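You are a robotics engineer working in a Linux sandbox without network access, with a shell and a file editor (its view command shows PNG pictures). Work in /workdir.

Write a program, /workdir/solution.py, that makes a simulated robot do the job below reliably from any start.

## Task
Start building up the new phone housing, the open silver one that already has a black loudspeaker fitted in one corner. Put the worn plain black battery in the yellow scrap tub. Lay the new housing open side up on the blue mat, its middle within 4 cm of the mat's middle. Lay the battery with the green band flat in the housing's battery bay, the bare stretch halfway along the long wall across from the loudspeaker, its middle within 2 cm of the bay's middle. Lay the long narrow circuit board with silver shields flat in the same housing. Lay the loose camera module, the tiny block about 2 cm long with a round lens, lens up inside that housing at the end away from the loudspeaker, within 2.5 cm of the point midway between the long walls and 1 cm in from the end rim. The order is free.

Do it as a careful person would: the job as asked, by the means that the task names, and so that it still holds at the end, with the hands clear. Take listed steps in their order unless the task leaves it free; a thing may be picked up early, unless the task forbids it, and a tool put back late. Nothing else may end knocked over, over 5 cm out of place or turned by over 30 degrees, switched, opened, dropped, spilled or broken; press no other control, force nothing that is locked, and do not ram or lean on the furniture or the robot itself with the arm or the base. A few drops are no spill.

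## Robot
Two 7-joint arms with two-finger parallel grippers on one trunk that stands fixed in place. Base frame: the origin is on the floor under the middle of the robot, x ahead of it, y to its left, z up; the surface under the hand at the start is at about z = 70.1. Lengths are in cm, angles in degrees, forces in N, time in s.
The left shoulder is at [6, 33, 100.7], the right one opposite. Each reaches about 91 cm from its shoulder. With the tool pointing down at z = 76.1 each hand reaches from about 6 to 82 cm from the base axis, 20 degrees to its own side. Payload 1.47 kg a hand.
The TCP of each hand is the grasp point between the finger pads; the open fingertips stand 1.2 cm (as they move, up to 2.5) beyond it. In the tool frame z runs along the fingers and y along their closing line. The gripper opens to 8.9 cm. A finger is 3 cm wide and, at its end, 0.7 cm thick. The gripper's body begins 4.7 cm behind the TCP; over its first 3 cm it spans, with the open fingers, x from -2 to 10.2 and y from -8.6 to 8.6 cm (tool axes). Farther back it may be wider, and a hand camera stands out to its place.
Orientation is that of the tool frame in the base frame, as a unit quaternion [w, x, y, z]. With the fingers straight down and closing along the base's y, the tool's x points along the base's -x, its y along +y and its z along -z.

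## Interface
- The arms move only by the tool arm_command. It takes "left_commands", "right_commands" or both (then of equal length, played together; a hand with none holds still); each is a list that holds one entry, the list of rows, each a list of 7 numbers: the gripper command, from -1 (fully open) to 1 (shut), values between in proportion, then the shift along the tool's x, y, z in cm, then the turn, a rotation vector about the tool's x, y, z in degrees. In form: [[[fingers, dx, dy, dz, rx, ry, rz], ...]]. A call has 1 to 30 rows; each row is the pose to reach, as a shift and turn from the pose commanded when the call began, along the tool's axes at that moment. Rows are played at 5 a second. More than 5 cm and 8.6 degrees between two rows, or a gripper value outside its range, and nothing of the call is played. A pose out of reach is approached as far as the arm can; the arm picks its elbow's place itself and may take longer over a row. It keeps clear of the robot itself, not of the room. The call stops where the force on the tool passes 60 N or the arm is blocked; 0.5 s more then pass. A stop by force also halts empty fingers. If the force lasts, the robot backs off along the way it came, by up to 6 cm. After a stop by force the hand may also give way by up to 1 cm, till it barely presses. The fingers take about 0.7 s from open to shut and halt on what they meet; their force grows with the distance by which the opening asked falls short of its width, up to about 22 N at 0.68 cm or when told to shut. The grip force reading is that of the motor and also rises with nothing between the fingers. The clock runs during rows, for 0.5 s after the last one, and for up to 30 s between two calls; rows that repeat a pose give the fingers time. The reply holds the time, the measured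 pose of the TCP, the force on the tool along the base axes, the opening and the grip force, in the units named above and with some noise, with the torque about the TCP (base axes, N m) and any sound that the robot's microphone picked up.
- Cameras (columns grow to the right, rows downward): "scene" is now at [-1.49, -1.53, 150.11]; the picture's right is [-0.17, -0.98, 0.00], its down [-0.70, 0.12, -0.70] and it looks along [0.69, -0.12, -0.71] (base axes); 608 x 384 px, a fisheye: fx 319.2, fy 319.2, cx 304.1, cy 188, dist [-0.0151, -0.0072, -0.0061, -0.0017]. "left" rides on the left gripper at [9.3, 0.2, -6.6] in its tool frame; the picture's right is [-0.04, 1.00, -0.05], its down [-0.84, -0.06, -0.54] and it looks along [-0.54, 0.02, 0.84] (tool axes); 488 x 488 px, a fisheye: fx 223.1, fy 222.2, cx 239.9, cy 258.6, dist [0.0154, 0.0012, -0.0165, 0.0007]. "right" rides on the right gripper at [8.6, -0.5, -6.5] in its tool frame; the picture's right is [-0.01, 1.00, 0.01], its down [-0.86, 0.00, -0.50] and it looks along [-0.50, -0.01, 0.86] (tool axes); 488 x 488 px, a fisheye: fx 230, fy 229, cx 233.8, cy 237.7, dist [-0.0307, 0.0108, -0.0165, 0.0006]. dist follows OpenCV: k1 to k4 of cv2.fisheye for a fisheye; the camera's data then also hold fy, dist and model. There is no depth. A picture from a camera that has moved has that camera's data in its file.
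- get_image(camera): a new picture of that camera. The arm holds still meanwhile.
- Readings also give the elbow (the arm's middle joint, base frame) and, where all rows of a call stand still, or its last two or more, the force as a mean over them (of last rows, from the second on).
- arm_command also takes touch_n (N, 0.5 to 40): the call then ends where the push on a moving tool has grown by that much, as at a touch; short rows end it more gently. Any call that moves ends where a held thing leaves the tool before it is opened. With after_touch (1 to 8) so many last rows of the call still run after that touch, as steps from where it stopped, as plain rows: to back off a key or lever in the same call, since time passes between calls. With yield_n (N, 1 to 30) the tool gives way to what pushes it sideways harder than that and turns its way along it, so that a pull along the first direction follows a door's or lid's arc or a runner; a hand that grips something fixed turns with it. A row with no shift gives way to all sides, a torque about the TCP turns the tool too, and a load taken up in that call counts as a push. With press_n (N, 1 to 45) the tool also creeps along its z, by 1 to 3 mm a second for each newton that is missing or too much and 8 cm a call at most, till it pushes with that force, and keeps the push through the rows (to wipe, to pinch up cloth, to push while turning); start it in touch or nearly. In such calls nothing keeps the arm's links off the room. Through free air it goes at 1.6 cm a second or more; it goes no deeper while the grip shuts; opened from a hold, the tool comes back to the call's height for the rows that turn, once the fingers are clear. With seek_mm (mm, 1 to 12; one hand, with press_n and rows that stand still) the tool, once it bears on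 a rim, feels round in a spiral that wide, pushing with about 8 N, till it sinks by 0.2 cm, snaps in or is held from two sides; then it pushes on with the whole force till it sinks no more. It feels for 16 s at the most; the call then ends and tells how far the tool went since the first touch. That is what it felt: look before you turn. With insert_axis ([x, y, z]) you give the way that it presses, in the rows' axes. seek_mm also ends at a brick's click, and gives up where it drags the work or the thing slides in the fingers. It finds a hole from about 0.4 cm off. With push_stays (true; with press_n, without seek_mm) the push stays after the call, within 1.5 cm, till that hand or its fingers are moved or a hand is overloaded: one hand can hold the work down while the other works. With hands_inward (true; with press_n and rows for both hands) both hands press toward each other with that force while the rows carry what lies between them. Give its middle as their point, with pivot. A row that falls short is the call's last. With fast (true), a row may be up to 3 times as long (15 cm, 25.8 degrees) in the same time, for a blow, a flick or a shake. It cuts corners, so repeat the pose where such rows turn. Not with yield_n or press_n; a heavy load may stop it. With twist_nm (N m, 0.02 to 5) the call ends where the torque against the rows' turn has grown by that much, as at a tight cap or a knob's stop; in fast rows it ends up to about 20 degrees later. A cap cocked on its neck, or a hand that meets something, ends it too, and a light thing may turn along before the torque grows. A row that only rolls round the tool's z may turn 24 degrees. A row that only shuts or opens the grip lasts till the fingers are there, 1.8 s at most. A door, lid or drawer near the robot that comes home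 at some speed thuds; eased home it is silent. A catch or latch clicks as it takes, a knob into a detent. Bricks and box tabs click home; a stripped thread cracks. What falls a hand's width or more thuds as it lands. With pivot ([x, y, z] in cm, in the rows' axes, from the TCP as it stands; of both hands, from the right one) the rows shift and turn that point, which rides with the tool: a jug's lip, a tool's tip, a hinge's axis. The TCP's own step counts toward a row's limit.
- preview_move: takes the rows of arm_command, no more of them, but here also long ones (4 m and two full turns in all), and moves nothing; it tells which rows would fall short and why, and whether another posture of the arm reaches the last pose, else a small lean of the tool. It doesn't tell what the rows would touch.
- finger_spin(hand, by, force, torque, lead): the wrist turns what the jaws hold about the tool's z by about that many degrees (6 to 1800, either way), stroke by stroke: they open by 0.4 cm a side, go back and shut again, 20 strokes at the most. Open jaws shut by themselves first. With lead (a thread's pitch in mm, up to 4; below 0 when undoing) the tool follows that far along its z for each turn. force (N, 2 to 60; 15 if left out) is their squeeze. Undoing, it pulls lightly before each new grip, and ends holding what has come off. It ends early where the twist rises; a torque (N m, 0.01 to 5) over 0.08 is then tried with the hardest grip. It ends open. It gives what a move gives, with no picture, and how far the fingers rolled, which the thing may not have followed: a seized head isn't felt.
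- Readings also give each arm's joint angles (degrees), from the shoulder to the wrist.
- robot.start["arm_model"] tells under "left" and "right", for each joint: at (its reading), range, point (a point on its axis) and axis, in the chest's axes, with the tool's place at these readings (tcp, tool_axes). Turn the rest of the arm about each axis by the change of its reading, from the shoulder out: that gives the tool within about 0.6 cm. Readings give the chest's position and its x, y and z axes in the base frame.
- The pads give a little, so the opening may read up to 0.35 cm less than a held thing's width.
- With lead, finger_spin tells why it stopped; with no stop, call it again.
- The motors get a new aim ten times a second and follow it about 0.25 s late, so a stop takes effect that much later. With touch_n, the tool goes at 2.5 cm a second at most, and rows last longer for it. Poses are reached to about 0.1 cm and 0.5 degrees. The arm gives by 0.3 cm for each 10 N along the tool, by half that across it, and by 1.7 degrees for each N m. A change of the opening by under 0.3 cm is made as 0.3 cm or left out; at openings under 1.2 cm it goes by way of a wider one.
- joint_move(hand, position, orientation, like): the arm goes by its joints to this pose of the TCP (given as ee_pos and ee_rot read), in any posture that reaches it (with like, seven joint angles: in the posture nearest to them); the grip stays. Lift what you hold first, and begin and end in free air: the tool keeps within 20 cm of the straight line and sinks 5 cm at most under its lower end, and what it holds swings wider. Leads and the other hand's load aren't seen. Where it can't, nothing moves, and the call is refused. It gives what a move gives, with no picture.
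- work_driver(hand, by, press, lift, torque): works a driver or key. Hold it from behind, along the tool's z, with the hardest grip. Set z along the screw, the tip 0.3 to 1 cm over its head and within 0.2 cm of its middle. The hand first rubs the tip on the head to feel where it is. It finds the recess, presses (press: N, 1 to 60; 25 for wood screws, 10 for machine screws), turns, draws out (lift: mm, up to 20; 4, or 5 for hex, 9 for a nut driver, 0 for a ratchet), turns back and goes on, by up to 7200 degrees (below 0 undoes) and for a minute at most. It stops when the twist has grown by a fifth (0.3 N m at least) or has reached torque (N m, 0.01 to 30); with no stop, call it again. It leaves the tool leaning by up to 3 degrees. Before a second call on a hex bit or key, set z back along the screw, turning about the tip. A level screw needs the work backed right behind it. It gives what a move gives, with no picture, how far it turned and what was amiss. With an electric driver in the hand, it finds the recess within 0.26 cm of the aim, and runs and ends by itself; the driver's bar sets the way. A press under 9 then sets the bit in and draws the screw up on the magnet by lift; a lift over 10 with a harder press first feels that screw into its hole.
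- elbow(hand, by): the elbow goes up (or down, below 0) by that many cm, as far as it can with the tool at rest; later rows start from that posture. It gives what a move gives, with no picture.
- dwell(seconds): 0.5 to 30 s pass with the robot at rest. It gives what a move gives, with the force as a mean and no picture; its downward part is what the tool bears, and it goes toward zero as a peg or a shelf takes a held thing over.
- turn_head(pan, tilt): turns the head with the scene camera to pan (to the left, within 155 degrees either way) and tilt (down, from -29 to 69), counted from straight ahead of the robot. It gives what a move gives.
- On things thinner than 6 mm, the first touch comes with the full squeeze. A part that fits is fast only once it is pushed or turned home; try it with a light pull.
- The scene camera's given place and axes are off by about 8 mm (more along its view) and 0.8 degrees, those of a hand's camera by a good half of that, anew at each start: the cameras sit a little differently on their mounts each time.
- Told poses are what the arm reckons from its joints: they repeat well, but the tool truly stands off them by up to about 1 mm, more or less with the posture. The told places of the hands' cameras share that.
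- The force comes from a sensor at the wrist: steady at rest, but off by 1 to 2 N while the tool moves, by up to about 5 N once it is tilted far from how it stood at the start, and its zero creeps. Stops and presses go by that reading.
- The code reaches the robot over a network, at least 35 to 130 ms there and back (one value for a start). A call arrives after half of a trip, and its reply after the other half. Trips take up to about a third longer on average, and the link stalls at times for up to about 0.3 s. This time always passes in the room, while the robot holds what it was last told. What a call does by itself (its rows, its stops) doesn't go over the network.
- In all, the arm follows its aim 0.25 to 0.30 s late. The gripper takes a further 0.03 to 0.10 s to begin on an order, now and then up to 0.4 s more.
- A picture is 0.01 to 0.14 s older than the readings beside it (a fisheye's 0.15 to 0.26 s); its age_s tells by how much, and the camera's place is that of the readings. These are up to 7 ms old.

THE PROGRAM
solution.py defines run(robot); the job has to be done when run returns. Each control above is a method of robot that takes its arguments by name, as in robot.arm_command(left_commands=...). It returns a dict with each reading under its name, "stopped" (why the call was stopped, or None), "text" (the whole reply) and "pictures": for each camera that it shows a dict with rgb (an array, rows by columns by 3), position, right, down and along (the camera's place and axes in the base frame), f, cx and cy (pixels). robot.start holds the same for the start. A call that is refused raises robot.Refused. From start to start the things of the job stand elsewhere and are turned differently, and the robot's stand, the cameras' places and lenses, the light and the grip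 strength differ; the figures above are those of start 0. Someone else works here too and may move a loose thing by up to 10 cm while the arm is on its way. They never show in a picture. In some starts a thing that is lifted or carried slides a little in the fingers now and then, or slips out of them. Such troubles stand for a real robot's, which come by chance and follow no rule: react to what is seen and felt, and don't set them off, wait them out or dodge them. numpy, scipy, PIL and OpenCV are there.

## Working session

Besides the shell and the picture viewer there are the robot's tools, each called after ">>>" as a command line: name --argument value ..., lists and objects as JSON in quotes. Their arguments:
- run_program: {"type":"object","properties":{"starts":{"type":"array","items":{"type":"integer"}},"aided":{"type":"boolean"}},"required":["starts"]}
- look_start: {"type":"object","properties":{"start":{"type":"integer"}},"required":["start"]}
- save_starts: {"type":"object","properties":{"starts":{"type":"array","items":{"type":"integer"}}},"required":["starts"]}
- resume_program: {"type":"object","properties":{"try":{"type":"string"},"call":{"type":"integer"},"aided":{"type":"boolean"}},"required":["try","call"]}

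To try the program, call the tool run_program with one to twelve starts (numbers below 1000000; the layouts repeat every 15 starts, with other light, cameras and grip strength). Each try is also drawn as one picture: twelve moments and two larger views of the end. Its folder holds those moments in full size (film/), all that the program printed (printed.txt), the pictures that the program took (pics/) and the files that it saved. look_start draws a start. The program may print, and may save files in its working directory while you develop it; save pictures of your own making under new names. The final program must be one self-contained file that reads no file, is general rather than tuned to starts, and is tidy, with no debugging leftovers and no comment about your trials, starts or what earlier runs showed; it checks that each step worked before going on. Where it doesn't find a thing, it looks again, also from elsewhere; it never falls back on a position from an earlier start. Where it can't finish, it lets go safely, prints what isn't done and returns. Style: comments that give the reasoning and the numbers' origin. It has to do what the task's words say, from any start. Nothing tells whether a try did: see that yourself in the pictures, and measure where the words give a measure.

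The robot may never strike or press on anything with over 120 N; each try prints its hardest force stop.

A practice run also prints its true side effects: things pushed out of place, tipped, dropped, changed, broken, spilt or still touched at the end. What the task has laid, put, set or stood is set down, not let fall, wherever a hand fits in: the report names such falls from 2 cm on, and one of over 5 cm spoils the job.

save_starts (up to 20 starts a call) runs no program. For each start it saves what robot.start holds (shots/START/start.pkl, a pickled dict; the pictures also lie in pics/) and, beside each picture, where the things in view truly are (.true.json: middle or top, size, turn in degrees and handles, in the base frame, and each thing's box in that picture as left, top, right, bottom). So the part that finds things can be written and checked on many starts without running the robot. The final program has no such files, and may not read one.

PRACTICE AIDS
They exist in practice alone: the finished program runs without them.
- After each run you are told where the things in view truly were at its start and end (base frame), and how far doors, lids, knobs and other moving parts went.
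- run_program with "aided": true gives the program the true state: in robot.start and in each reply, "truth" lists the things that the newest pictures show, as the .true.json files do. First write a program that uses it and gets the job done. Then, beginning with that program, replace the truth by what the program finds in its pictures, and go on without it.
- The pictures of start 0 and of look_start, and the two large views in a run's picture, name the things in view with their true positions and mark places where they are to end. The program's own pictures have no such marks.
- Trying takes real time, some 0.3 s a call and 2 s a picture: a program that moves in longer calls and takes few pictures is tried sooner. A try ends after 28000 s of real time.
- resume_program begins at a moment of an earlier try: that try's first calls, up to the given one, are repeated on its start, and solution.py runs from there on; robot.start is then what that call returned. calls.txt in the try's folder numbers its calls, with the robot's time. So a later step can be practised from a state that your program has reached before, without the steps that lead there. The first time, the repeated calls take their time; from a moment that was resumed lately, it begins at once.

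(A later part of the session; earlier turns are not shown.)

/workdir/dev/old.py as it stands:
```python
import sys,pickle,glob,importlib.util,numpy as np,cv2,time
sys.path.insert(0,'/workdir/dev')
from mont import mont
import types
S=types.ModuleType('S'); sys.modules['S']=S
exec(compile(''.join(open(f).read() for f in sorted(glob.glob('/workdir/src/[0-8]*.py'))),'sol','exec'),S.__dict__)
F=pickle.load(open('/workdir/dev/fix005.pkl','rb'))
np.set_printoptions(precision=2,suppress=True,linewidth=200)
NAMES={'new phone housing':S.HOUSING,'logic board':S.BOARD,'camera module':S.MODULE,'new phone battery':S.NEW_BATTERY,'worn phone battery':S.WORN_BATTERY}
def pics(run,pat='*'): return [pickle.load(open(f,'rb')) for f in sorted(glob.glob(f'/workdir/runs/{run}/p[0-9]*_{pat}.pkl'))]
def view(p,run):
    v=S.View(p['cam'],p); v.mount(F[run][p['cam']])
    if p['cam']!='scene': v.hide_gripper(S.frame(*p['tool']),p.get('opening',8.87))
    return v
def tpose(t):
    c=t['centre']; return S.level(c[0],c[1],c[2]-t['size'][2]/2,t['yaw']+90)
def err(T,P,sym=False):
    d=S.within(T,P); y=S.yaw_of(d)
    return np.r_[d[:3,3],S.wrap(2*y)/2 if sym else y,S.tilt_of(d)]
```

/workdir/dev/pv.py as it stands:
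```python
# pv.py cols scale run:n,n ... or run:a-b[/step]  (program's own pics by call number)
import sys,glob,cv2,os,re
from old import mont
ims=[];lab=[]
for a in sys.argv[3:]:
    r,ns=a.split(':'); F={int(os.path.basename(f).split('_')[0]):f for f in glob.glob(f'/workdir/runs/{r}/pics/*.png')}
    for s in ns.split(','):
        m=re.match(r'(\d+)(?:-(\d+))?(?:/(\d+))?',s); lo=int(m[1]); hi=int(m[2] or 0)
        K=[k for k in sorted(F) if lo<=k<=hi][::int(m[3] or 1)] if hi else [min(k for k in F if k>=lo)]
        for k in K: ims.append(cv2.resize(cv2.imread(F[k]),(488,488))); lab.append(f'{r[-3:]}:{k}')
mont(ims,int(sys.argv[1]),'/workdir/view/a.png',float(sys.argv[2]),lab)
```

View /workdir/runs/032_start240/film.png

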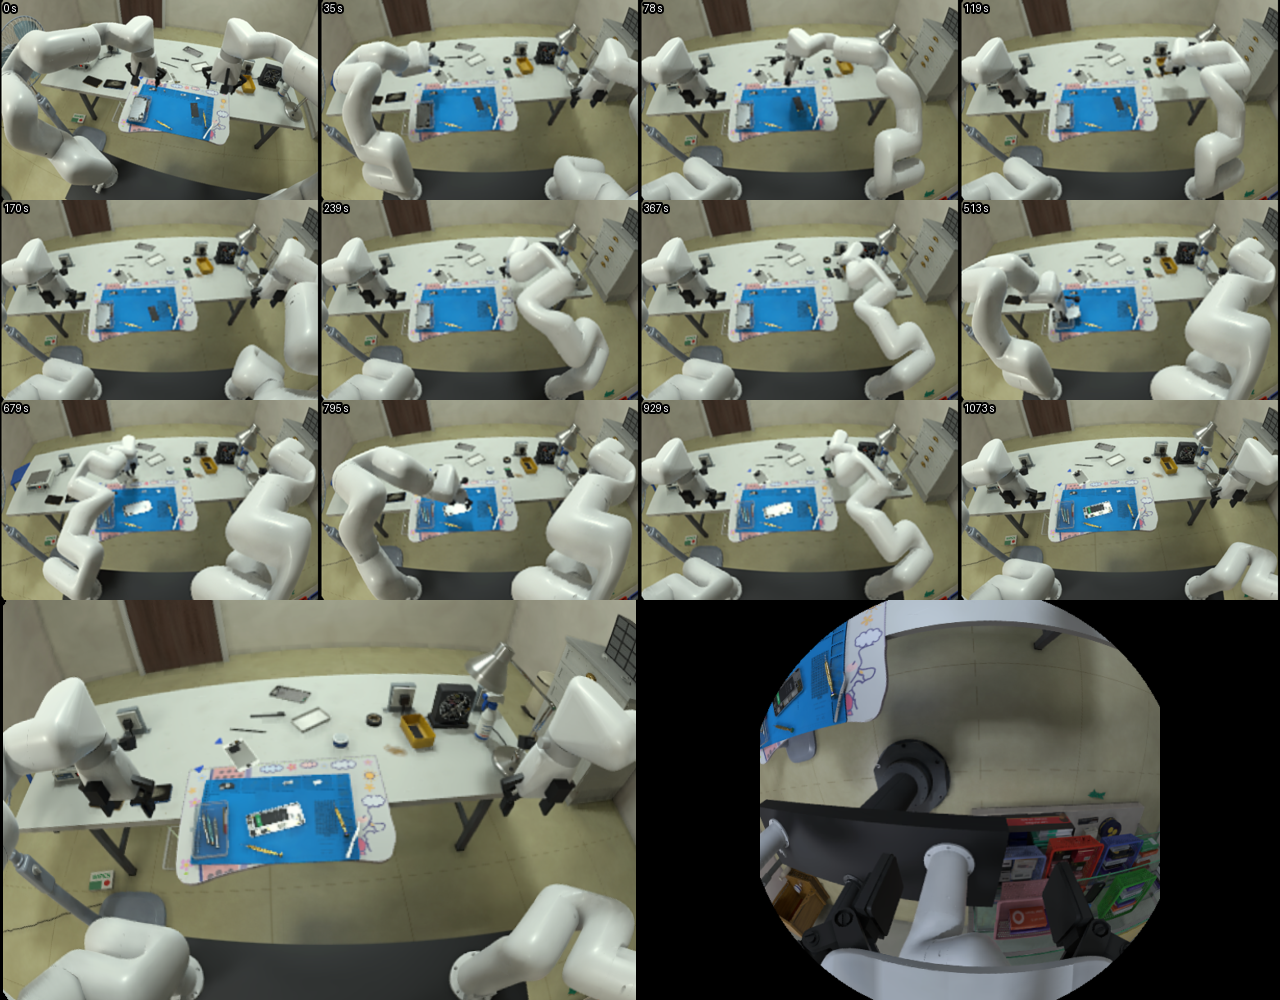

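```bash
cd /workdir/dev && grep -n "shove\|follow_tub\|find_tubs\|= locate\|PRINT\|> pick\|> push\|turn_\|> survey\|> stage" ../runs/032_start240/log.txt | cut -c1-190
```

```text
5:  5  12.4       . turn_ r [ 32.04 -37.94 103.03] o 8.88 F [ 0.1 -0.2  0.5] M [ 0.05  0.02 -0.01] el [-10. -29. 126.] J [-14 -43   2 143   2  80 -13]
12: 11  25.8 > survey  0
34: 53 105.3       . turn_ r [ 31.8  -37.76 103.03] o 8.88 F [0.  0.  0.1] M [ 0.02 -0.01  0.02] el [-10. -44. 123.] J [ 27 -50 -26 142 -19  85  12]
35: 55 106.4 = find_tubs [v?] <65.00 0.00 70.17 y0.0 t0.0> 130 -> [[<84.96 -28.05 70.17 y14.0 t0.0> 16.50 9.25]] (0.0s) 
41: 65 119.2 = find_tubs [v14 v15 v16] <84.96 -28.05 70.17 y14.0 t0.0> 40 -> [[<88.01 -29.28 70.17 y-166.0 t0.0> 13.07 8.13]] (0.0s) 
45: 74 127.9 = find_tubs [v17 v18 v19] <88.01 -29.28 70.17 y-166.0 t0.0> 40 -> [[<87.93 -29.23 70.17 y14.0 t0.0> 12.93 8.13]] (0.0s) 
58: 85 143.2 = locate  worn battery -> <57.07 2.67 70.35 y-163.1 t0.0> (2.7s) ERR [-0.05  0.05  0.  ] yaw -0.1 truetilt 0
60: 85 143.2 > pick  worn battery <57.07 2.67 70.35 y-163.1 t0.0> right G(0,0,0,4.2) <0.29 -0.00 2.81 y180.0 t35.0> <87.93 -29.23 70.32 y-166.0 t0.0>
70: 91 156.3 PRINT Trying again: the worn battery is no longer where it was seen
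76:101 166.6 = follow_tub [v24 v25 v26] <87.93 -29.23 70.17 y14.0 t0.0> 12.93 8.13 -> <87.97 -29.20 70.17 y14.1 t0.0> (0.0s) 
94:121 187.6 = locate  worn battery -> <50.01 5.25 70.31 y17.1 t0.0> (1.3s) ERR [ 0.    0.05 -0.04] yaw 0.1 truetilt 0
96:121 187.6 > pick  worn battery <50.01 5.25 70.31 y17.1 t0.0> right G(0,0,0,4.2) <-0.29 0.00 2.81 y0.0 t35.0> <87.97 -29.20 70.32 y14.1 t0.0>
118:140 222.6 PRINT test drop worn battery 10.85
122:143 225.6 PRINT Trying again: the worn battery slipped out of the fingers
128:153 234.8 = follow_tub [v35 v36 v37] <87.97 -29.20 70.17 y14.1 t0.0> 12.93 8.13 -> <87.97 -29.21 70.17 y14.1 t0.0> (0.0s) 
148:162 243.2 = locate  worn battery -> <79.99 -22.03 70.22 y16.1 t0.0> (1.6s) ERR [-0.01 -0.07 -0.03] yaw 0.1 truetilt 5
150:162 243.2 > pick  worn battery <79.99 -22.03 70.22 y16.1 t0.0> right G(0,0,0,4.2) <-0.29 0.00 2.81 y0.0 t35.0> <87.97 -29.21 70.32 y14.1 t0.0>
168:176 266.3 PRINT Trying again: the fingers didn't close on the worn battery alone
174:186 275.6 = follow_tub [v42 v43 v44] <87.97 -29.21 70.17 y14.1 t0.0> 12.93 8.13 -> <87.96 -29.21 70.17 y14.1 t0.0> (0.0s) 
186:195 282.5 = locate  worn battery -> <80.28 -22.60 70.19 y-165.1 t0.0> (1.1s) ERR [-0.   -0.11 -0.06] yaw -0.1 truetilt 4
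188:195 282.5 > shove_tub  [-0.   -0.62 -0.  ]
200:209 303.1 = follow_tub [v48 v49 v50] <88.14 -29.91 70.17 y14.1 t0.0> 12.93 8.13 -> <88.22 -30.19 70.17 y13.6 t0.0> (0.0s) 
212:218 311.6 = locate  worn battery -> <80.28 -22.61 70.19 y-165.1 t0.0> (1.1s) ERR [-0.   -0.1  -0.06] yaw -0.1 truetilt 4
214:218 311.6 > pick  worn battery <80.28 -22.61 70.19 y-165.1 t0.0> right G(2.8,0,0,4.2) <2.71 0.00 2.79 y180.0 t25.0> <88.22 -30.19 70.32 y-166.4 t0.0>
236:236 338.1 PRINT Trying again: the worn battery slipped out of the fingers
242:246 347.5 = follow_tub [v56 v57 v58] <88.22 -30.19 70.17 y13.6 t0.0> 12.93 8.13 -> <88.23 -30.20 70.17 y13.4 t0.0> (0.0s) 
260:255 356.3 = locate  worn battery -> <82.60 -24.01 70.08 y-170.5 t0.0> (1.6s) ERR [-1.99  1.95 -5.37] yaw -4.5 truetilt 5
262:255 356.3 > shove_tub  [-0.   -1.66 -0.  ]
274:269 376.8 = follow_tub [v62 v63 v64] <88.61 -31.80 70.17 y13.4 t0.0> 12.93 8.13 -> <88.71 -32.18 70.17 y13.1 t0.0> (0.0s) 
282:278 383.7 = locate  worn battery -> <82.58 -24.01 70.09 y-170.4 t0.0> (0.4s) ERR [-1.97  1.94 -5.36] yaw -4.4 truetilt 5
284:278 383.7 > pick  worn battery <82.58 -24.01 70.09 y-170.4 t0.0> right G(0,0,0,4.2) <0.29 -0.00 2.81 y180.0 t35.0> <88.71 -32.18 70.32 y-166.9 t0.0>
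318:312 426.8 = follow_tub [v71 v72 v73] <88.71 -32.18 70.17 y13.1 t0.0> 12.93 8.13 -> <88.78 -32.24 70.17 y13.1 t0.0> (0.0s) 
327:312 426.8 = locate  worn battery -> <88.80 -32.28 70.55 y-167.1 t0.0> (0.9s) ERR [0.01 0.02 0.  ] yaw -0.1 truetilt 180
337:322 446.6 = locate  new housing -> <46.59 32.64 73.20 y10.7 t0.0> (9.2s) ERR [0.09 0.02 0.05] yaw -0.3 truetilt 2
340:325 451.1 > pick  new housing <46.59 32.64 73.20 y10.7 t0.0> left G(-0.5,0,0,7.8) <-0.50 0.00 1.61 y0.0 t0.0> <53.54 14.69 70.42 y-72.2 t0.0>
364:345 479.9 PRINT Trying again: the new housing slipped out of the fingers
377:355 489.6 = locate  new housing -> <47.36 31.39 73.31 y-72.2 t0.0> (6.0s) ERR [ 0.61 -1.35  0.16] yaw -83.2 truetilt 2
380:358 498.7 > pick  new housing <47.36 31.39 73.31 y-72.2 t0.0> left G(-0.5,0,0,7.8) <-0.50 0.00 1.61 y0.0 t0.0> <53.54 14.69 70.42 y-72.2 t0.0>
403:378 526.9 PRINT test drop new housing 9.14
407:381 530.0 PRINT Trying again: the new housing slipped out of the fingers
426:391 539.5 = locate  new housing -> <50.54 22.59 72.14 y-74.5 t12.7> (6.7s) ERR [  2.05 -10.6   -1.01] yaw -85.5 truetilt 2
429:394 548.8 > pick  new housing <50.54 22.59 72.14 y-74.5 t8.7> left G(-0.5,0,0,7.8) <-0.50 0.00 1.61 y0.0 t0.0> <53.54 14.69 70.42 y-72.2 t0.0>
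469:430 594.9 = locate  new housing -> <53.48 14.61 70.42 y-72.0 t0.0> (0.5s) ERR [  3.42 -18.99  -2.73] yaw -83.0 truetilt 2
474:430 594.9 = locate  new housing -> <53.48 14.61 70.42 y-72.0 t0.0> (0.3s) ERR [  3.42 -18.99  -2.73] yaw -83.0 truetilt 2
483:439 609.7 = locate  camera module -> <65.58 23.13 70.56 y-140.5 t0.0> (6.1s) ERR [-0.08  0.03  0.26] yaw -0.5 truetilt 0
485:439 609.7 > pick  camera module <65.58 23.13 70.56 y-140.5 t0.0> left G(-0.46,0,0,0.92) <-0.46 0.00 2.50 y180.0 t0.0> <54.97 9.84 70.48 y-162.0 t0.0>
524:474 654.2 = locate  new housing -> <53.48 14.67 70.37 y-72.0 t0.0> (0.5s) ERR [  3.43 -18.93  -2.78] yaw -83.0 truetilt 2
529:474 654.2 = locate  camera module -> <54.94 9.89 70.55 y-163.4 t0.0> (0.1s) ERR [16.58  3.33  0.25] yaw -23.4 truetilt 0
534:474 654.2 = locate  new housing -> <53.48 14.67 70.37 y-72.0 t0.0> (0.3s) ERR [  3.43 -18.93  -2.78] yaw -83.0 truetilt 2
543:483 670.7 = locate  circuit board -> <79.50 20.05 70.18 y-145.2 t0.0> (7.3s) ERR [-0.11  0.02  0.13] yaw -0.2 truetilt 0
545:483 670.7 > pick  circuit board <79.50 20.05 70.18 y-145.2 t0.0> left G(0.3,-0.87,0,1.8) <-0.14 -0.87 2.74 y180.0 t10.0> <52.82 12.09 70.48 y-72.0 t0.0>
563:497 693.3 PRINT Trying again: the fingers didn't close on the circuit board alone
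571:507 702.9 = locate  new housing -> <53.48 14.67 70.37 y-72.0 t0.0> (0.5s) ERR [  3.43 -18.93  -2.78] yaw -83.0 truetilt 2
580:516 712.5 = locate  circuit board -> <79.46 20.10 70.19 y-145.4 t0.0> (0.7s) ERR [-0.11 -0.05  0.14] yaw -0.4 truetilt 0
590:525 721.4 = locate  new housing -> <53.49 14.64 70.37 y-71.9 t0.0> (0.3s) ERR [  3.44 -18.96  -2.78] yaw -82.9 truetilt 2
595:525 721.4 = locate  camera module -> <54.94 9.90 70.58 y-162.8 t0.0> (0.1s) ERR [16.57  3.33  0.28] yaw -22.8 truetilt 0
598:525 721.4 > pick  circuit board <79.46 20.10 70.19 y-145.4 t0.0> left G(-3,-0.87,0,1.8) <-3.17 -0.87 2.88 y180.0 t20.0> <52.84 12.06 70.48 y-71.9 t0.0>
629:557 765.2 PRINT test drop circuit board 7.77
633:560 768.3 PRINT Trying again: the circuit board slipped out of the fingers
641:570 781.3 = locate  new housing -> <53.48 14.68 70.37 y-72.0 t0.0> (0.5s) ERR [  3.43 -18.93  -2.78] yaw -83.0 truetilt 2
660:579 791.7 = locate  circuit board -> <60.15 14.61 70.55 y-71.3 t0.0> (4.5s) ERR [18.86 -6.63  0.5 ] yaw 73.7 truetilt 0
670:588 800.3 = locate  new housing -> <53.50 14.63 70.37 y-71.9 t0.0> (0.4s) ERR [  3.44 -18.98  -2.78] yaw -82.9 truetilt 2
675:588 800.3 = locate  camera module -> <54.95 9.88 70.56 y-162.8 t0.0> (0.1s) ERR [16.58  3.34  0.26] yaw -22.8 truetilt 0
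678:588 800.3 > pick  new housing <53.50 14.63 70.42 y-71.9 t0.0> left G(-0.5,0,0,7.8) <-0.50 0.00 1.61 y0.0 t0.0> <52.17 14.19 70.42 y-71.9 t0.0>
715:623 841.4 = locate  new housing -> <52.19 14.23 70.38 y-71.9 t0.0> (0.4s) ERR [  2.08 -19.12  -2.77] yaw -82.9 truetilt 2
725:632 849.4 = locate  circuit board -> <60.22 14.62 70.58 y-71.3 t5.1> (1.6s) ERR [18.8  -6.6   0.53] yaw 73.7 truetilt 0
737:641 857.7 = locate  new housing -> <52.19 14.20 70.38 y-71.8 t0.0> (0.3s) ERR [  2.08 -19.15  -2.77] yaw -82.8 truetilt 2
741:641 857.7 = locate  camera module -> <53.65 9.44 70.57 y-162.8 t0.0> (0.1s) ERR [17.86  2.84  0.27] yaw -22.8 truetilt 0
744:641 857.7 > pick  circuit board <60.22 14.62 70.58 y-71.3 t1.1> left G(0.3,-0.87,0,1.8) <0.30 -0.87 2.52 y0.0 t0.0> <51.55 11.62 70.48 y-71.8 t0.0>
786:684 909.2 = locate  new housing -> <52.19 14.22 70.38 y-71.9 t0.0> (0.5s) ERR [  2.08 -19.13  -2.77] yaw -82.9 truetilt 2
797:684 909.2 = locate  circuit board -> <51.40 11.57 70.58 y-72.4 t0.0> (1.4s) ERR [27.77 -9.16  0.53] yaw 72.6 truetilt 0
804:684 909.2 = locate  new housing -> <52.19 14.22 70.38 y-71.9 t0.0> (0.3s) ERR [  2.08 -19.13  -2.77] yaw -82.9 truetilt 2
808:684 909.2 = locate  camera module -> <53.65 9.44 70.54 y-163.3 t0.0> (0.1s) ERR [17.86  2.84  0.24] yaw -23.3 truetilt 0
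814:684 909.2 = locate  new housing -> <52.19 14.22 70.38 y-71.9 t0.0> (0.3s) ERR [  2.08 -19.13  -2.77] yaw -82.9 truetilt 2
827:694 925.1 = locate  new battery -> <83.19 -17.68 70.04 y12.3 t0.0> (2.7s) ERR [-0.    0.02 -0.01] yaw 0.3 truetilt 0
829:694 925.1 > pick  new battery <83.19 -17.68 70.04 y12.3 t0.0> right G(0,0,0,4.2) <0.22 0.00 2.75 y0.0 t20.0> <53.12 15.58 70.48 y108.1 t0.0>
857:717 960.0 PRINT test drop new battery 2.22
861:720 963.0 PRINT Trying again: the new battery slipped out of the fingers
876:732 978.5 = locate  new housing -> <52.16 14.23 70.38 y-71.9 t0.0> (1.3s) ERR [  2.05 -19.12  -2.77] yaw -82.9 truetilt 2
898:732 978.5 = locate  new battery -> <54.48 15.85 70.82 y108.0 t11.6> (1.3s) ERR [-21.12  38.78   0.77] yaw -84.0 truetilt 0
909:732 978.5 = locate  new housing -> <52.16 14.23 70.38 y-71.9 t0.0> (1.1s) ERR [  2.05 -19.12  -2.77] yaw -82.9 truetilt 2
914:732 978.5 = locate  camera module -> <53.65 9.45 70.54 y-163.5 t0.0> (0.1s) ERR [17.86  2.84  0.24] yaw -23.5 truetilt 0
933:732 978.5 = locate  new housing -> <52.16 14.23 70.38 y-71.9 t0.0> (1.3s) ERR [  2.05 -19.12  -2.77] yaw -82.9 truetilt 2
945:732 978.5 = locate  circuit board -> <51.40 11.58 70.57 y-72.3 t0.0> (1.4s) ERR [27.77 -9.16  0.52] yaw 72.7 truetilt 0
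956:732 978.5 = locate  new housing -> <52.16 14.23 70.38 y-71.9 t0.0> (1.2s) ERR [  2.05 -19.12  -2.77] yaw -82.9 truetilt 2
961:732 978.5 = locate  camera module -> <53.65 9.45 70.54 y-163.5 t0.0> (0.1s) ERR [17.86  2.84  0.24] yaw -23.5 truetilt 0
965:732 978.5 > pick  new battery <54.48 15.85 70.82 y107.9 t7.6> left G(0,0,0,4.2) <0.00 0.00 2.38 y180.0 t0.0> <53.09 15.58 70.48 y108.1 t0.0>
1004:766 1029.4 = locate  new housing -> <52.24 14.26 70.38 y-71.9 t0.0> (0.5s) ERR [  2.14 -19.1   -2.77] yaw -82.9 truetilt 2
1016:766 1029.4 = locate  new battery -> <53.04 15.54 70.39 y107.5 t0.0> (0.7s) ERR [-22.59  38.79   0.34] yaw -84.5 truetilt 0
1023:766 1029.4 = locate  new housing -> <52.24 14.26 70.38 y-71.9 t0.0> (0.3s) ERR [  2.14 -19.1   -2.77] yaw -82.9 truetilt 2
1028:766 1029.4 = locate  camera module -> <53.71 9.48 70.56 y-163.8 t0.0> (0.1s) ERR [17.79  2.85  0.26] yaw -23.8 truetilt 0
1043:766 1029.4 = locate  new housing -> <52.24 14.26 70.38 y-71.9 t0.0> (0.3s) ERR [  2.14 -19.1   -2.77] yaw -82.9 truetilt 2
1055:766 1029.4 = locate  circuit board -> <51.45 11.61 70.59 y-72.3 t0.0> (1.4s) ERR [27.71 -9.16  0.54] yaw 72.7 truetilt 0
1062:766 1029.4 = locate  new housing -> <52.24 14.26 70.38 y-71.9 t0.0> (0.3s) ERR [  2.14 -19.1   -2.77] yaw -82.9 truetilt 2
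1067:766 1029.4 = locate  camera module -> <53.71 9.48 70.56 y-163.8 t0.0> (0.1s) ERR [17.79  2.85  0.26] yaw -23.8 truetilt 0
1077:776 1047.3 = follow_tub [v169 v170 v171] <88.78 -32.24 70.17 y13.1 t0.0> 12.93 8.13 -> <88.79 -32.24 70.17 y13.2 t0.0> (0.0s) 
1086:776 1047.3 = locate  worn battery -> <88.81 -32.28 70.55 y-167.2 t0.0> (0.9s) ERR [0.01 0.01 0.  ] yaw -0.2 truetilt 180
1095:786 1062.3 = locate  new housing -> <52.23 14.27 70.37 y-71.9 t0.0> (0.5s) ERR [  2.13 -19.09  -2.78] yaw -82.9 truetilt 2
1100:786 1062.3 = locate  new housing -> <52.23 14.27 70.37 y-71.9 t0.0> (0.3s) ERR [  2.13 -19.09  -2.78] yaw -82.9 truetilt 2
1105:786 1062.3 = locate  camera module -> <53.70 9.48 70.53 y-163.4 t0.0> (0.1s) ERR [17.8   2.85  0.23] yaw -23.4 truetilt 0
1110:786 1062.3 = locate  new housing -> <52.23 14.27 70.37 y-71.9 t0.0> (0.3s) ERR [  2.13 -19.09  -2.78] yaw -82.9 truetilt 2
1122:786 1062.3 = locate  circuit board -> <51.44 11.61 70.57 y-72.3 t0.0> (1.4s) ERR [27.71 -9.17  0.52] yaw 72.7 truetilt 0
1129:786 1062.3 = locate  new housing -> <52.23 14.27 70.37 y-71.9 t0.0> (0.3s) ERR [  2.13 -19.09  -2.78] yaw -82.9 truetilt 2
1134:786 1062.3 = locate  camera module -> <53.70 9.48 70.53 y-163.5 t0.0> (0.1s) ERR [17.8   2.85  0.23] yaw -23.5 truetilt 0
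1140:786 1062.3 = locate  new housing -> <52.23 14.27 70.37 y-71.9 t0.0> (0.3s) ERR [  2.13 -19.09  -2.78] yaw -82.9 truetilt 2
1152:786 1062.3 = locate  new battery -> <53.03 15.55 70.37 y107.5 t0.0> (0.7s) ERR [-22.59  38.8    0.32] yaw -84.5 truetilt 0
1159:786 1062.3 = locate  new housing -> <52.23 14.27 70.37 y-71.9 t0.0> (0.3s) ERR [  2.13 -19.09  -2.78] yaw -82.9 truetilt 2
1164:786 1062.3 = locate  camera module -> <53.70 9.48 70.53 y-163.5 t0.0> (0.1s) ERR [17.8   2.85  0.23] yaw -23.5 truetilt 0
1179:786 1062.3 = locate  new housing -> <52.23 14.27 70.37 y-71.9 t0.0> (0.3s) ERR [  2.13 -19.09  -2.78] yaw -82.9 truetilt 2
1191:786 1062.3 = locate  circuit board -> <51.44 11.61 70.57 y-72.3 t0.0> (1.4s) ERR [27.71 -9.17  0.52] yaw 72.7 truetilt 0
1198:786 1062.3 = locate  new housing -> <52.23 14.27 70.37 y-71.9 t0.0> (0.3s) ERR [  2.13 -19.09  -2.78] yaw -82.9 truetilt 2
1203:786 1062.3 = locate  camera module -> <53.70 9.48 70.53 y-163.5 t0.0> (0.1s) ERR [17.8   2.85  0.23] yaw -23.5 truetilt 0
1208:787 1073.2 PRINT Done: all five parts were seen in their places.
```

```bash
cd /workdir/dev && grep -n "! stopped" ../runs/032_start242/log.txt | grep -v "touch\|left the tool" | cut -c1-200; python3 tr.py 032_start242 100 260 | cut -c1-420;  python3 tr.py 032_start242 580 839 | grep -v "module T\|board T" | cut -c1-300; python3 tr.py 032_start243 346 698 | grep -v "module T\|board T" | cut -c1-300; python3 tr.py 032_start236 430 635 | grep -v "module T\|board T" | cut -c1-300
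```

```text
942:693 868.7    ! stopped in row 1 (left hand): the force on the tool passed its limit at 60 N (the readings are from after the stop); the commanded pose is now the measured one
o3.39  worn battery slipped ou|
120  worn battery -> <61.10 -15.40 70.52 y14.0>  ERR [-0.    0.   -0.13] yaw -0.0 truetilt 0 f0.06 f-0.03 
143  worn battery -> <61.09 -15.40 70.59 y14.0>  ERR [-0.01  0.   -0.06] yaw -0.0 truetilt 0 worn G(0)  f0.03 f0.53 f1.01 o5.31  fingers didn't close on|
176  worn battery -> <61.12 -15.47 70.58 y13.8>  ERR [-0.   -0.07 -0.07] yaw -0.2 truetilt 0 worn G(-2.8)  f-0.08 f0.05 f0.69 f-0.02 
210  worn battery -> <66.49 -23.43 70.93 y22.5>  ERR [-0.02 -0.02 -0.12] yaw -0.5 truetilt 0 ! left hand out of reach, approached as  hous G(-0.5)  f0.00 f0.21 f0.80 o7.81  test drop housing 11.98|! stopped in row 10 (left hand): the hel f-0.01 o7.01  housing slipped out of |
o4.19  test drop battery 6.13|o3.39  battery slipped out of |
616 battery F <2.34 12.46 0.14 y19.4> <2.33 12.49 0.30 y20.0> 1 batt G(0)  f-0.08 f0.25 f0.84 ! stopped in row 3 (left hand): the held o3.17  battery slipped out of |
671 battery F <0.57 10.19 0.27 y9.9> <0.55 10.18 0.20 y9.0> 3 batt G(0)  f-0.02 f0.09 f0.71 ! stopped in row 1 (left hand): the forc o5.25  fingers didn't close on|! left hand out of reach, approached as  
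723 battery F <0.64 10.06 0.25 y10.8> <0.63 10.06 0.20 y10.0> 3 batt G(-2.8)  f-0.02 f0.15 f0.74 o5.28  fingers didn't close on|
774 battery F <0.68 9.81 0.26 y11.8> <0.59 9.87 0.20 y11.0> 3 batt G(2.8)  f-0.06 f0.09 f0.51 f0.02 f-0.01 
818 battery T <-0.99 1.36 0.10 y0.2> <-1.07 1.33 0.10 y-0.0> 0 
828  worn battery -> <66.49 -23.42 70.92 y22.5>  ERR [-0.01 -0.01 -0.13] yaw -0.5 truetilt 0 
838 battery T <-0.98 1.35 0.07 y0.2> <-1.07 1.33 0.10 y-0.0> 0 o8.88  Done: all five parts we|
o1.80  test drop board 4.31|o0.99  board slipped out of fi|
377 board F <2.91 11.29 0.34 y-14.6> <3.01 11.31 0.20 y-15.0> 0 boar G(0.3)  f-0.01 f0.10 f0.67 o2.64  fingers didn't close on|
428 board F <2.90 11.31 0.34 y-14.5> <3.01 11.31 0.20 y-15.0> 0 boar G(-3)  f-0.03 f-0.01 f0.58 f-0.01 f0.01 
480 battery F <11.55 24.32 -0.22 y114.6> <11.76 24.33 -0.20 y114.0> 0 batt G(0) [' t25.0>'] f-0.09 f0.02 f0.64 o4.20  test drop battery 13.13|o3.39  battery slipped out of |! left hand out of reach, approached as  
532 battery F <6.91 17.99 -0.02 y139.6> <7.07 18.06 0.10 y139.0> 3 batt G(0)  f-0.04 f0.36 f0.96 o5.37  fingers didn't close on|
583 battery F <7.20 18.35 -0.04 y137.5> <7.36 18.37 0.10 y137.0> 3 batt G(-2.8)  f-0.04 f0.34 f0.97 o5.31  fingers didn't close on|
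634 battery F <7.43 18.54 0.01 y139.5> <7.56 18.58 0.10 y139.0> 3 batt G(2.8) [' t15.0>'] f0.04 f-0.14 f0.49 f-0.07 f0.01 
677 battery T <-0.82 1.43 0.21 y-0.3 t7.0> <-0.75 1.37 0.10 y-0.0> 0 
687  worn battery -> <75.16 -20.47 70.60 y114.9>  ERR [-0.13 -0.11 -0.05] yaw -0.1 truetilt 0 
697 battery T <-0.82 1.44 0.21 y-0.4 t7.3> <-0.75 1.37 0.10 y-0.0> 0 o8.85  Done: all five parts we|
o4.21  test drop battery 7.49|o3.39  battery slipped out of |
463 battery F <4.35 12.42 0.24 y32.7> <4.39 12.45 0.30 y33.0> 2 batt G(0)  f-0.04 f0.11 f0.72 ! stopped in row 5 (left hand): the held o3.39  battery slipped out of |
519 battery F <-0.90 7.58 0.10 y-0.6> <-0.87 7.60 0.20 y-1.0> 2 batt G(0)  f-0.02 f0.17 f0.78 ! stopped in row 2 (left hand): the held o5.34  fingers didn't close on|
570 battery F <-0.89 7.04 0.10 y-0.3> <-0.85 7.06 0.10 y-1.0> 2 batt G(-2.8)  f-0.03 f0.71 f0.59 f-0.03 f0.07 
614 battery T <-0.95 1.22 -0.02 y-0.9> <-1.03 1.31 0.10 y-1.0> 0 
624  worn battery -> <64.04 -25.80 70.85 y102.3>  ERR [ 0.09 -0.08 -0.2 ] yaw 0.3 truetilt 0 
634 battery T <-0.96 1.23 -0.02 y-0.9> <-1.03 1.31 0.10 y-1.0> 0 o8.89  Done: all five parts we|
```

```bash
cd /workdir/dev && awk '$1>=684 && $1<=695' ../runs/032_start242/log.txt | grep -v "fit " | cut -c1-130; echo; awk '$1>=738 && $1<=747' ../runs/032_start242/log.txt | grep -v "fit " | cut -c1-130; echo;  awk '$1>=150 && $1<=158' ../runs/032_start242/log.txt | grep -v "fit " | cut -c1-130; echo; awk '$1>=394 && $1<=401' ../runs/032_start243/log.txt | grep -v "fit " | cut -c1-130; echo; awk '$1>=491 && $1<=498' ../runs/032_start240/log.txt | grep -v "fit " | cut -c1-130; python3 pv.py 3 0.9 032_start242:686,738 032_start243:392,546 032_start240:488 032_start236:533
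```

```text
685 860.3       . arm_c l [56.31 12.02 73.38] o 5.28 F [-0.5  0.1  1.6] M [-0.06  0.03 -0.02] el [ 28.  31. 121.] J [  0  38  24 1
686 861.6       . arm_c l [56.3  12.04 73.38] o 5.28 F [ 0.4 -0.1  0.6] M [-0.02  0.03 -0.01] el [ 28.  31. 121.] J [  0  38  24 1
686 861.6 = feel left <56.31 12.05 73.28 y-69.4 t0.0> -> 0.09 (0.0s) 
687 862.4       . arm_c l [56.27 12.03 73.46] o 5.28 F [ 0.  -0.1 -0.1] M [ 0.02 -0.01 -0.01] el [ 28.  31. 121.] J [ -1  38  25 1
688 863.7       . arm_c l [56.31 12.05 73.5 ] o 4.51 F [0.4 0.2 0.6] M [-0.02 -0.04 -0.01] el [ 28.  31. 121.] J [ -1  38  25 110 
689 865.0       . arm_c l [56.3  12.04 73.51] o 4.48 F [-0.6  0.2  0.8] M [-0.03 -0.05 -0.01] el [ 28.  31. 121.] J [ -1  38  25 1
689 865.0 = feel left <56.31 12.05 72.80 y-69.4 t0.0> -> 0.71 (0.0s) 
690 865.8       . arm_c l [56.37 12.09 73.49] o 4.51 F [-0.5  0.6  3.8] M [-0.01 -0.11 -0.01] el [ 28.  31. 121.] J [ -1  38  25 1
691 866.6       . arm_c l [56.32 12.06 73.51] o 4.48 F [-0.6  0.1  2.9] M [ 0.01 -0.06  0.  ] el [ 28.  31. 121.] J [ -1  38  25 1
692 867.6       . arm_c l [56.4  12.1  73.55] o 4.24 F [1.7 0.1 2.7] M [ 0.02 -0.05 -0.01] el [ 28.  31. 121.] J [ -1  38  25 109 
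693 868.7       . arm_c l [56.43 12.09 73.91] o 3.36 F [-0.6  0.9  3. ] M [ 0.02 -0.01  0.01] el [ 28.  31. 121.] J [ -1  38  25 1
693 868.7    ! stopped in row 1 (left hand): the force on the tool passed its limit at 60 N (the readings are from after the stop)
694 869.9       . arm_c l [56.46 12.12 73.84] o 5.25 F [ 0.3  0.2 -0.2] M [-0.03  0.04 -0.01] el [ 28.  31. 121.] J [ -1  38  25 1
694 869.9 PRINT Trying again: the fingers didn't close on the new battery alone
695 871.3       . arm_c l [56.46 12.19 79.57] o 5.25 F [ 0.4  0.1 -0.3] M [ 0.    0.07 -0.01] el [ 25.  32. 123.] J [ -3  31  28 1

738 919.6       . arm_c l [55.2  14.55 73.41] o 5.25 F [ 0.2 -0.5  1.2] M [-0.03  0.   -0.01] el [ 26.  30. 122.] J [  3  34  18 1
738 919.6 = feel left <55.17 14.55 73.26 y-68.5 t0.0> -> 0.15 (0.0s) 
739 920.3       . arm_c l [55.07 14.58 73.49] o 5.25 F [0.2 0.1 0.5] M [0.   0.03 0.  ] el [ 26.  31. 122.] J [  3  33  18 115 -18
740 921.5       . arm_c l [55.09 14.58 73.52] o 4.56 F [0.4 0.2 0.2] M [-0.02  0.07  0.  ] el [ 26.  30. 122.] J [  3  33  18 115 
741 922.9       . arm_c l [55.12 14.57 73.51] o 4.56 F [ 0.  -0.1  0.3] M [0.   0.03 0.  ] el [ 26.  30. 122.] J [  3  33  18 115 
741 922.9 = feel left <55.17 14.55 72.77 y-68.5 t0.0> -> 0.74 (0.0s) 
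742 923.7       . arm_c l [55.2  14.59 73.48] o 4.56 F [-0.6  0.6  3.1] M [ 0.08 -0.03  0.01] el [ 26.  30. 122.] J [  3  34  18 1
743 924.5       . arm_c l [55.2  14.59 73.48] o 4.56 F [-0.6  0.7  3. ] M [ 0.05 -0.03  0.01] el [ 26.  30. 122.] J [  3  34  18 1
744 925.7       . arm_c l [55.19 14.59 73.52] o 4.19 F [0.4 1.3 2.9] M [ 0.06 -0.05  0.02] el [ 26.  30. 122.] J [  3  33  18 115 
745 927.1       . arm_c l [55.3  14.64 73.76] o 3.55 F [0.8 2.7 7.2] M [-0.07  0.16 -0.03] el [ 26.  30. 123.] J [  2  33  18 115 
746 929.1       . arm_c l [55.28 14.64 73.83] o 5.28 F [ 0.4 -0.3 -0.1] M [0.04 0.05 0.  ] el [ 26.  30. 123.] J [  2  33  18 115 
746 929.1 PRINT Trying again: the fingers didn't close on the new battery alone
747 930.5       . arm_c l [55.13 14.6  79.17] o 5.28 F [ 0.1 -0.3 -0.4] M [0.05 0.02 0.  ] el [ 23.  31. 125.] J [  0  26  21 115 

150 215.1       . arm_c r [ 61.1  -15.37  73.41] o 5.28 F [-0.1 -0.3  0.4] M [ 0.05 -0.01  0.  ] el [ 30. -34. 118.] J [-10  45  3
151 216.3       . arm_c r [ 61.1  -15.38  73.41] o 4.61 F [-0.1 -0.2  0.3] M [ 0.03 -0.01  0.  ] el [ 30. -34. 118.] J [-10  45  3
152 217.3       . arm_c r [ 61.14 -15.35  73.34] o 4.61 F [-0.3 -0.3  0.7] M [ 0.03 -0.02  0.  ] el [ 30. -34. 118.] J [-10  45  3
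152 217.3 = feel right <61.09 -15.40 72.33 y14.0 t0.0> -> 1.01 (0.0s) 
153 218.1       . arm_c r [ 61.13 -15.36  73.3 ] o 4.61 F [ 0.3 -0.6  2.9] M [ 0.09 -0.01  0.  ] el [ 30. -34. 118.] J [-10  45  3
154 218.9       . arm_c r [ 61.13 -15.35  73.33] o 4.61 F [ 1.5 -0.3  2.8] M [ 0.12 -0.03 -0.04] el [ 30. -34. 118.] J [-10  45  3
155 220.2       . arm_c r [ 61.07 -15.42  73.24] o 4.19 F [-0.1 -0.2  0.3] M [ 0.03 -0.01  0.01] el [ 30. -34. 118.] J [-10  46  3
156 221.4       . arm_c r [ 61.13 -15.39  73.35] o 3.81 F [-0.5 -0.1  3.4] M [-0.01  0.    0.  ] el [ 30. -34. 118.] J [-10  45  3
157 222.6       . arm_c r [ 61.08 -15.41  73.28] o 5.31 F [ 1.1 -0.8  2.2] M [ 0.08 -0.03 -0.03] el [ 30. -34. 118.] J [-10  45  3
157 222.6 PRINT Trying again: the fingers didn't close on the worn battery alone
158 224.2       . arm_c r [ 61.11 -15.45  79.53] o 5.31 F [-0.2 -0.1  0.1] M [ 0.01 -0.01  0.  ] el [ 28. -35. 121.] J [-12  38  3

394 616.2       . arm_c l [64.5  10.53 73.38] o 2.19 F [ 0.2 -0.4  0.2] M [0.05 0.01 0.01] el [ 30.  25. 117.] J [ 19  48   2  87 
395 617.6       . arm_c l [64.58 10.48 73.37] o 2.19 F [0.  0.  0.7] M [0.   0.03 0.01] el [ 30.  24. 116.] J [ 19  48   2  87  -2
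395 617.6 = feel left <64.57 10.50 72.69 y-106.9 t0.0> -> 0.67 (0.0s) 
396 618.5       . arm_c l [64.63 10.44 73.32] o 2.16 F [-0.2  0.7  4.2] M [-0.01 -0.03  0.02] el [ 30.  24. 117.] J [ 19  48   2  
397 619.3       . arm_c l [64.61 10.45 73.33] o 2.16 F [-0.4  0.4  3.2] M [ 0.05 -0.01  0.02] el [ 30.  24. 117.] J [ 19  48   2  
398 620.3       . arm_c l [64.54 10.42 73.36] o 1.77 F [0.6 0.1 2.5] M [-0.01  0.03  0.02] el [ 30.  24. 117.] J [ 20  48   2  87 
399 621.9       . arm_c l [64.68 10.44 73.51] o 1.32 F [ 0.3 -0.1  5.1] M [ 0.02 -0.02  0.01] el [ 30.  24. 117.] J [ 19  48   2  
400 623.6       . arm_c l [64.66 10.45 73.53] o 2.64 F [ 0.1 -0.2 -0.1] M [0.02 0.01 0.01] el [ 30.  25. 116.] J [ 19  48   2  86 
400 623.6 PRINT Trying again: the fingers didn't close on the circuit board alone
401 625.1       . arm_c l [64.55 10.47 79.11] o 2.64 F [0.2 0.  0.2] M [0.   0.03 0.01] el [ 28.  25. 119.] J [ 19  42   3  87  -2

491 686.5       . arm_c l [79.11 20.88 73.2 ] o 2.16 F [ 0.7 -0.4  0.3] M [0.05 0.09 0.03] el [ 34.  24. 104.] J [ 22  74 -25  44 
492 687.9       . arm_c l [79.16 20.94 73.18] o 2.16 F [ 0.7 -0.3  1.3] M [0.07 0.15 0.04] el [ 34.  24. 104.] J [ 21  74 -24  44 
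492 687.9 = feel left <79.12 20.84 72.32 y34.8 t10.0> -> 0.86 (0.0s) 
493 688.7       . arm_c l [79.14 20.82 73.11] o 2.16 F [ 1.1 -0.5  3.5] M [0.04 0.16 0.03] el [ 34.  24. 104.] J [ 22  74 -24  45 
494 689.6       . arm_c l [79.08 20.85 73.14] o 2.16 F [1.  0.  2.3] M [0.04 0.1  0.02] el [ 34.  24. 104.] J [ 22  74 -24  45  19
495 690.8       . arm_c l [79.09 20.84 73.12] o 1.76 F [ 0.5 -0.1  3.5] M [0.04 0.12 0.02] el [ 34.  24. 104.] J [ 22  74 -24  45 
496 692.1       . arm_c l [79.09 20.83 73.16] o 1.40 F [ 0.7 -0.2  3.3] M [0.04 0.13 0.03] el [ 34.  24. 104.] J [ 22  74 -24  45 
497 693.3       . arm_c l [79.1  20.78 73.09] o 2.59 F [ 1.  -0.7  3.3] M [0.06 0.16 0.03] el [ 34.  24. 104.] J [ 22  74 -24  45 
497 693.3 PRINT Trying again: the fingers didn't close on the circuit board alone
498 695.1       . arm_c l [79.04 20.84 79.51] o 2.59 F [ 1.  -0.5  0.6] M [0.08 0.14 0.03] el [ 34.  24. 108.] J [ 22  67 -25  46 
```

View /workdir/view/a.png

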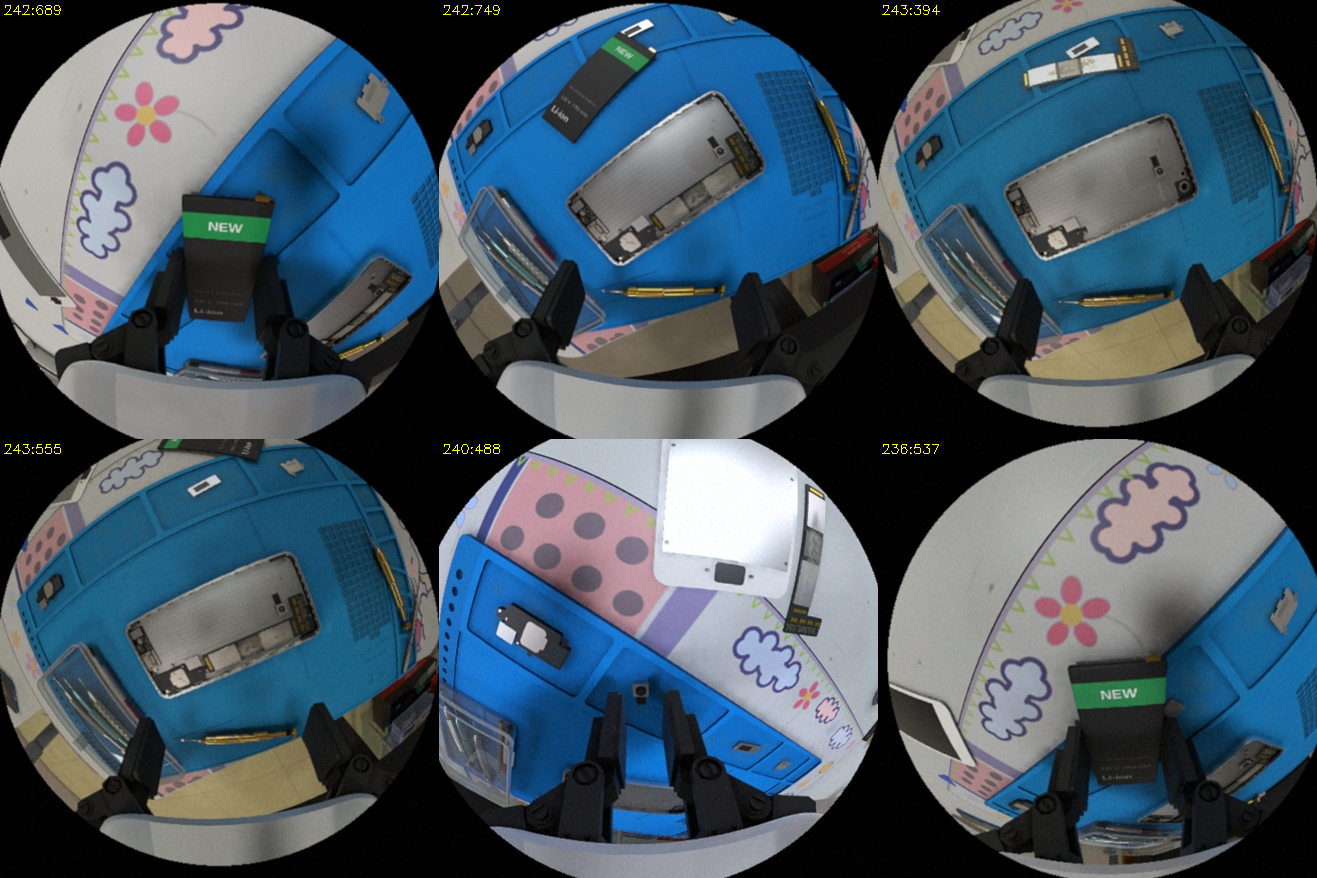

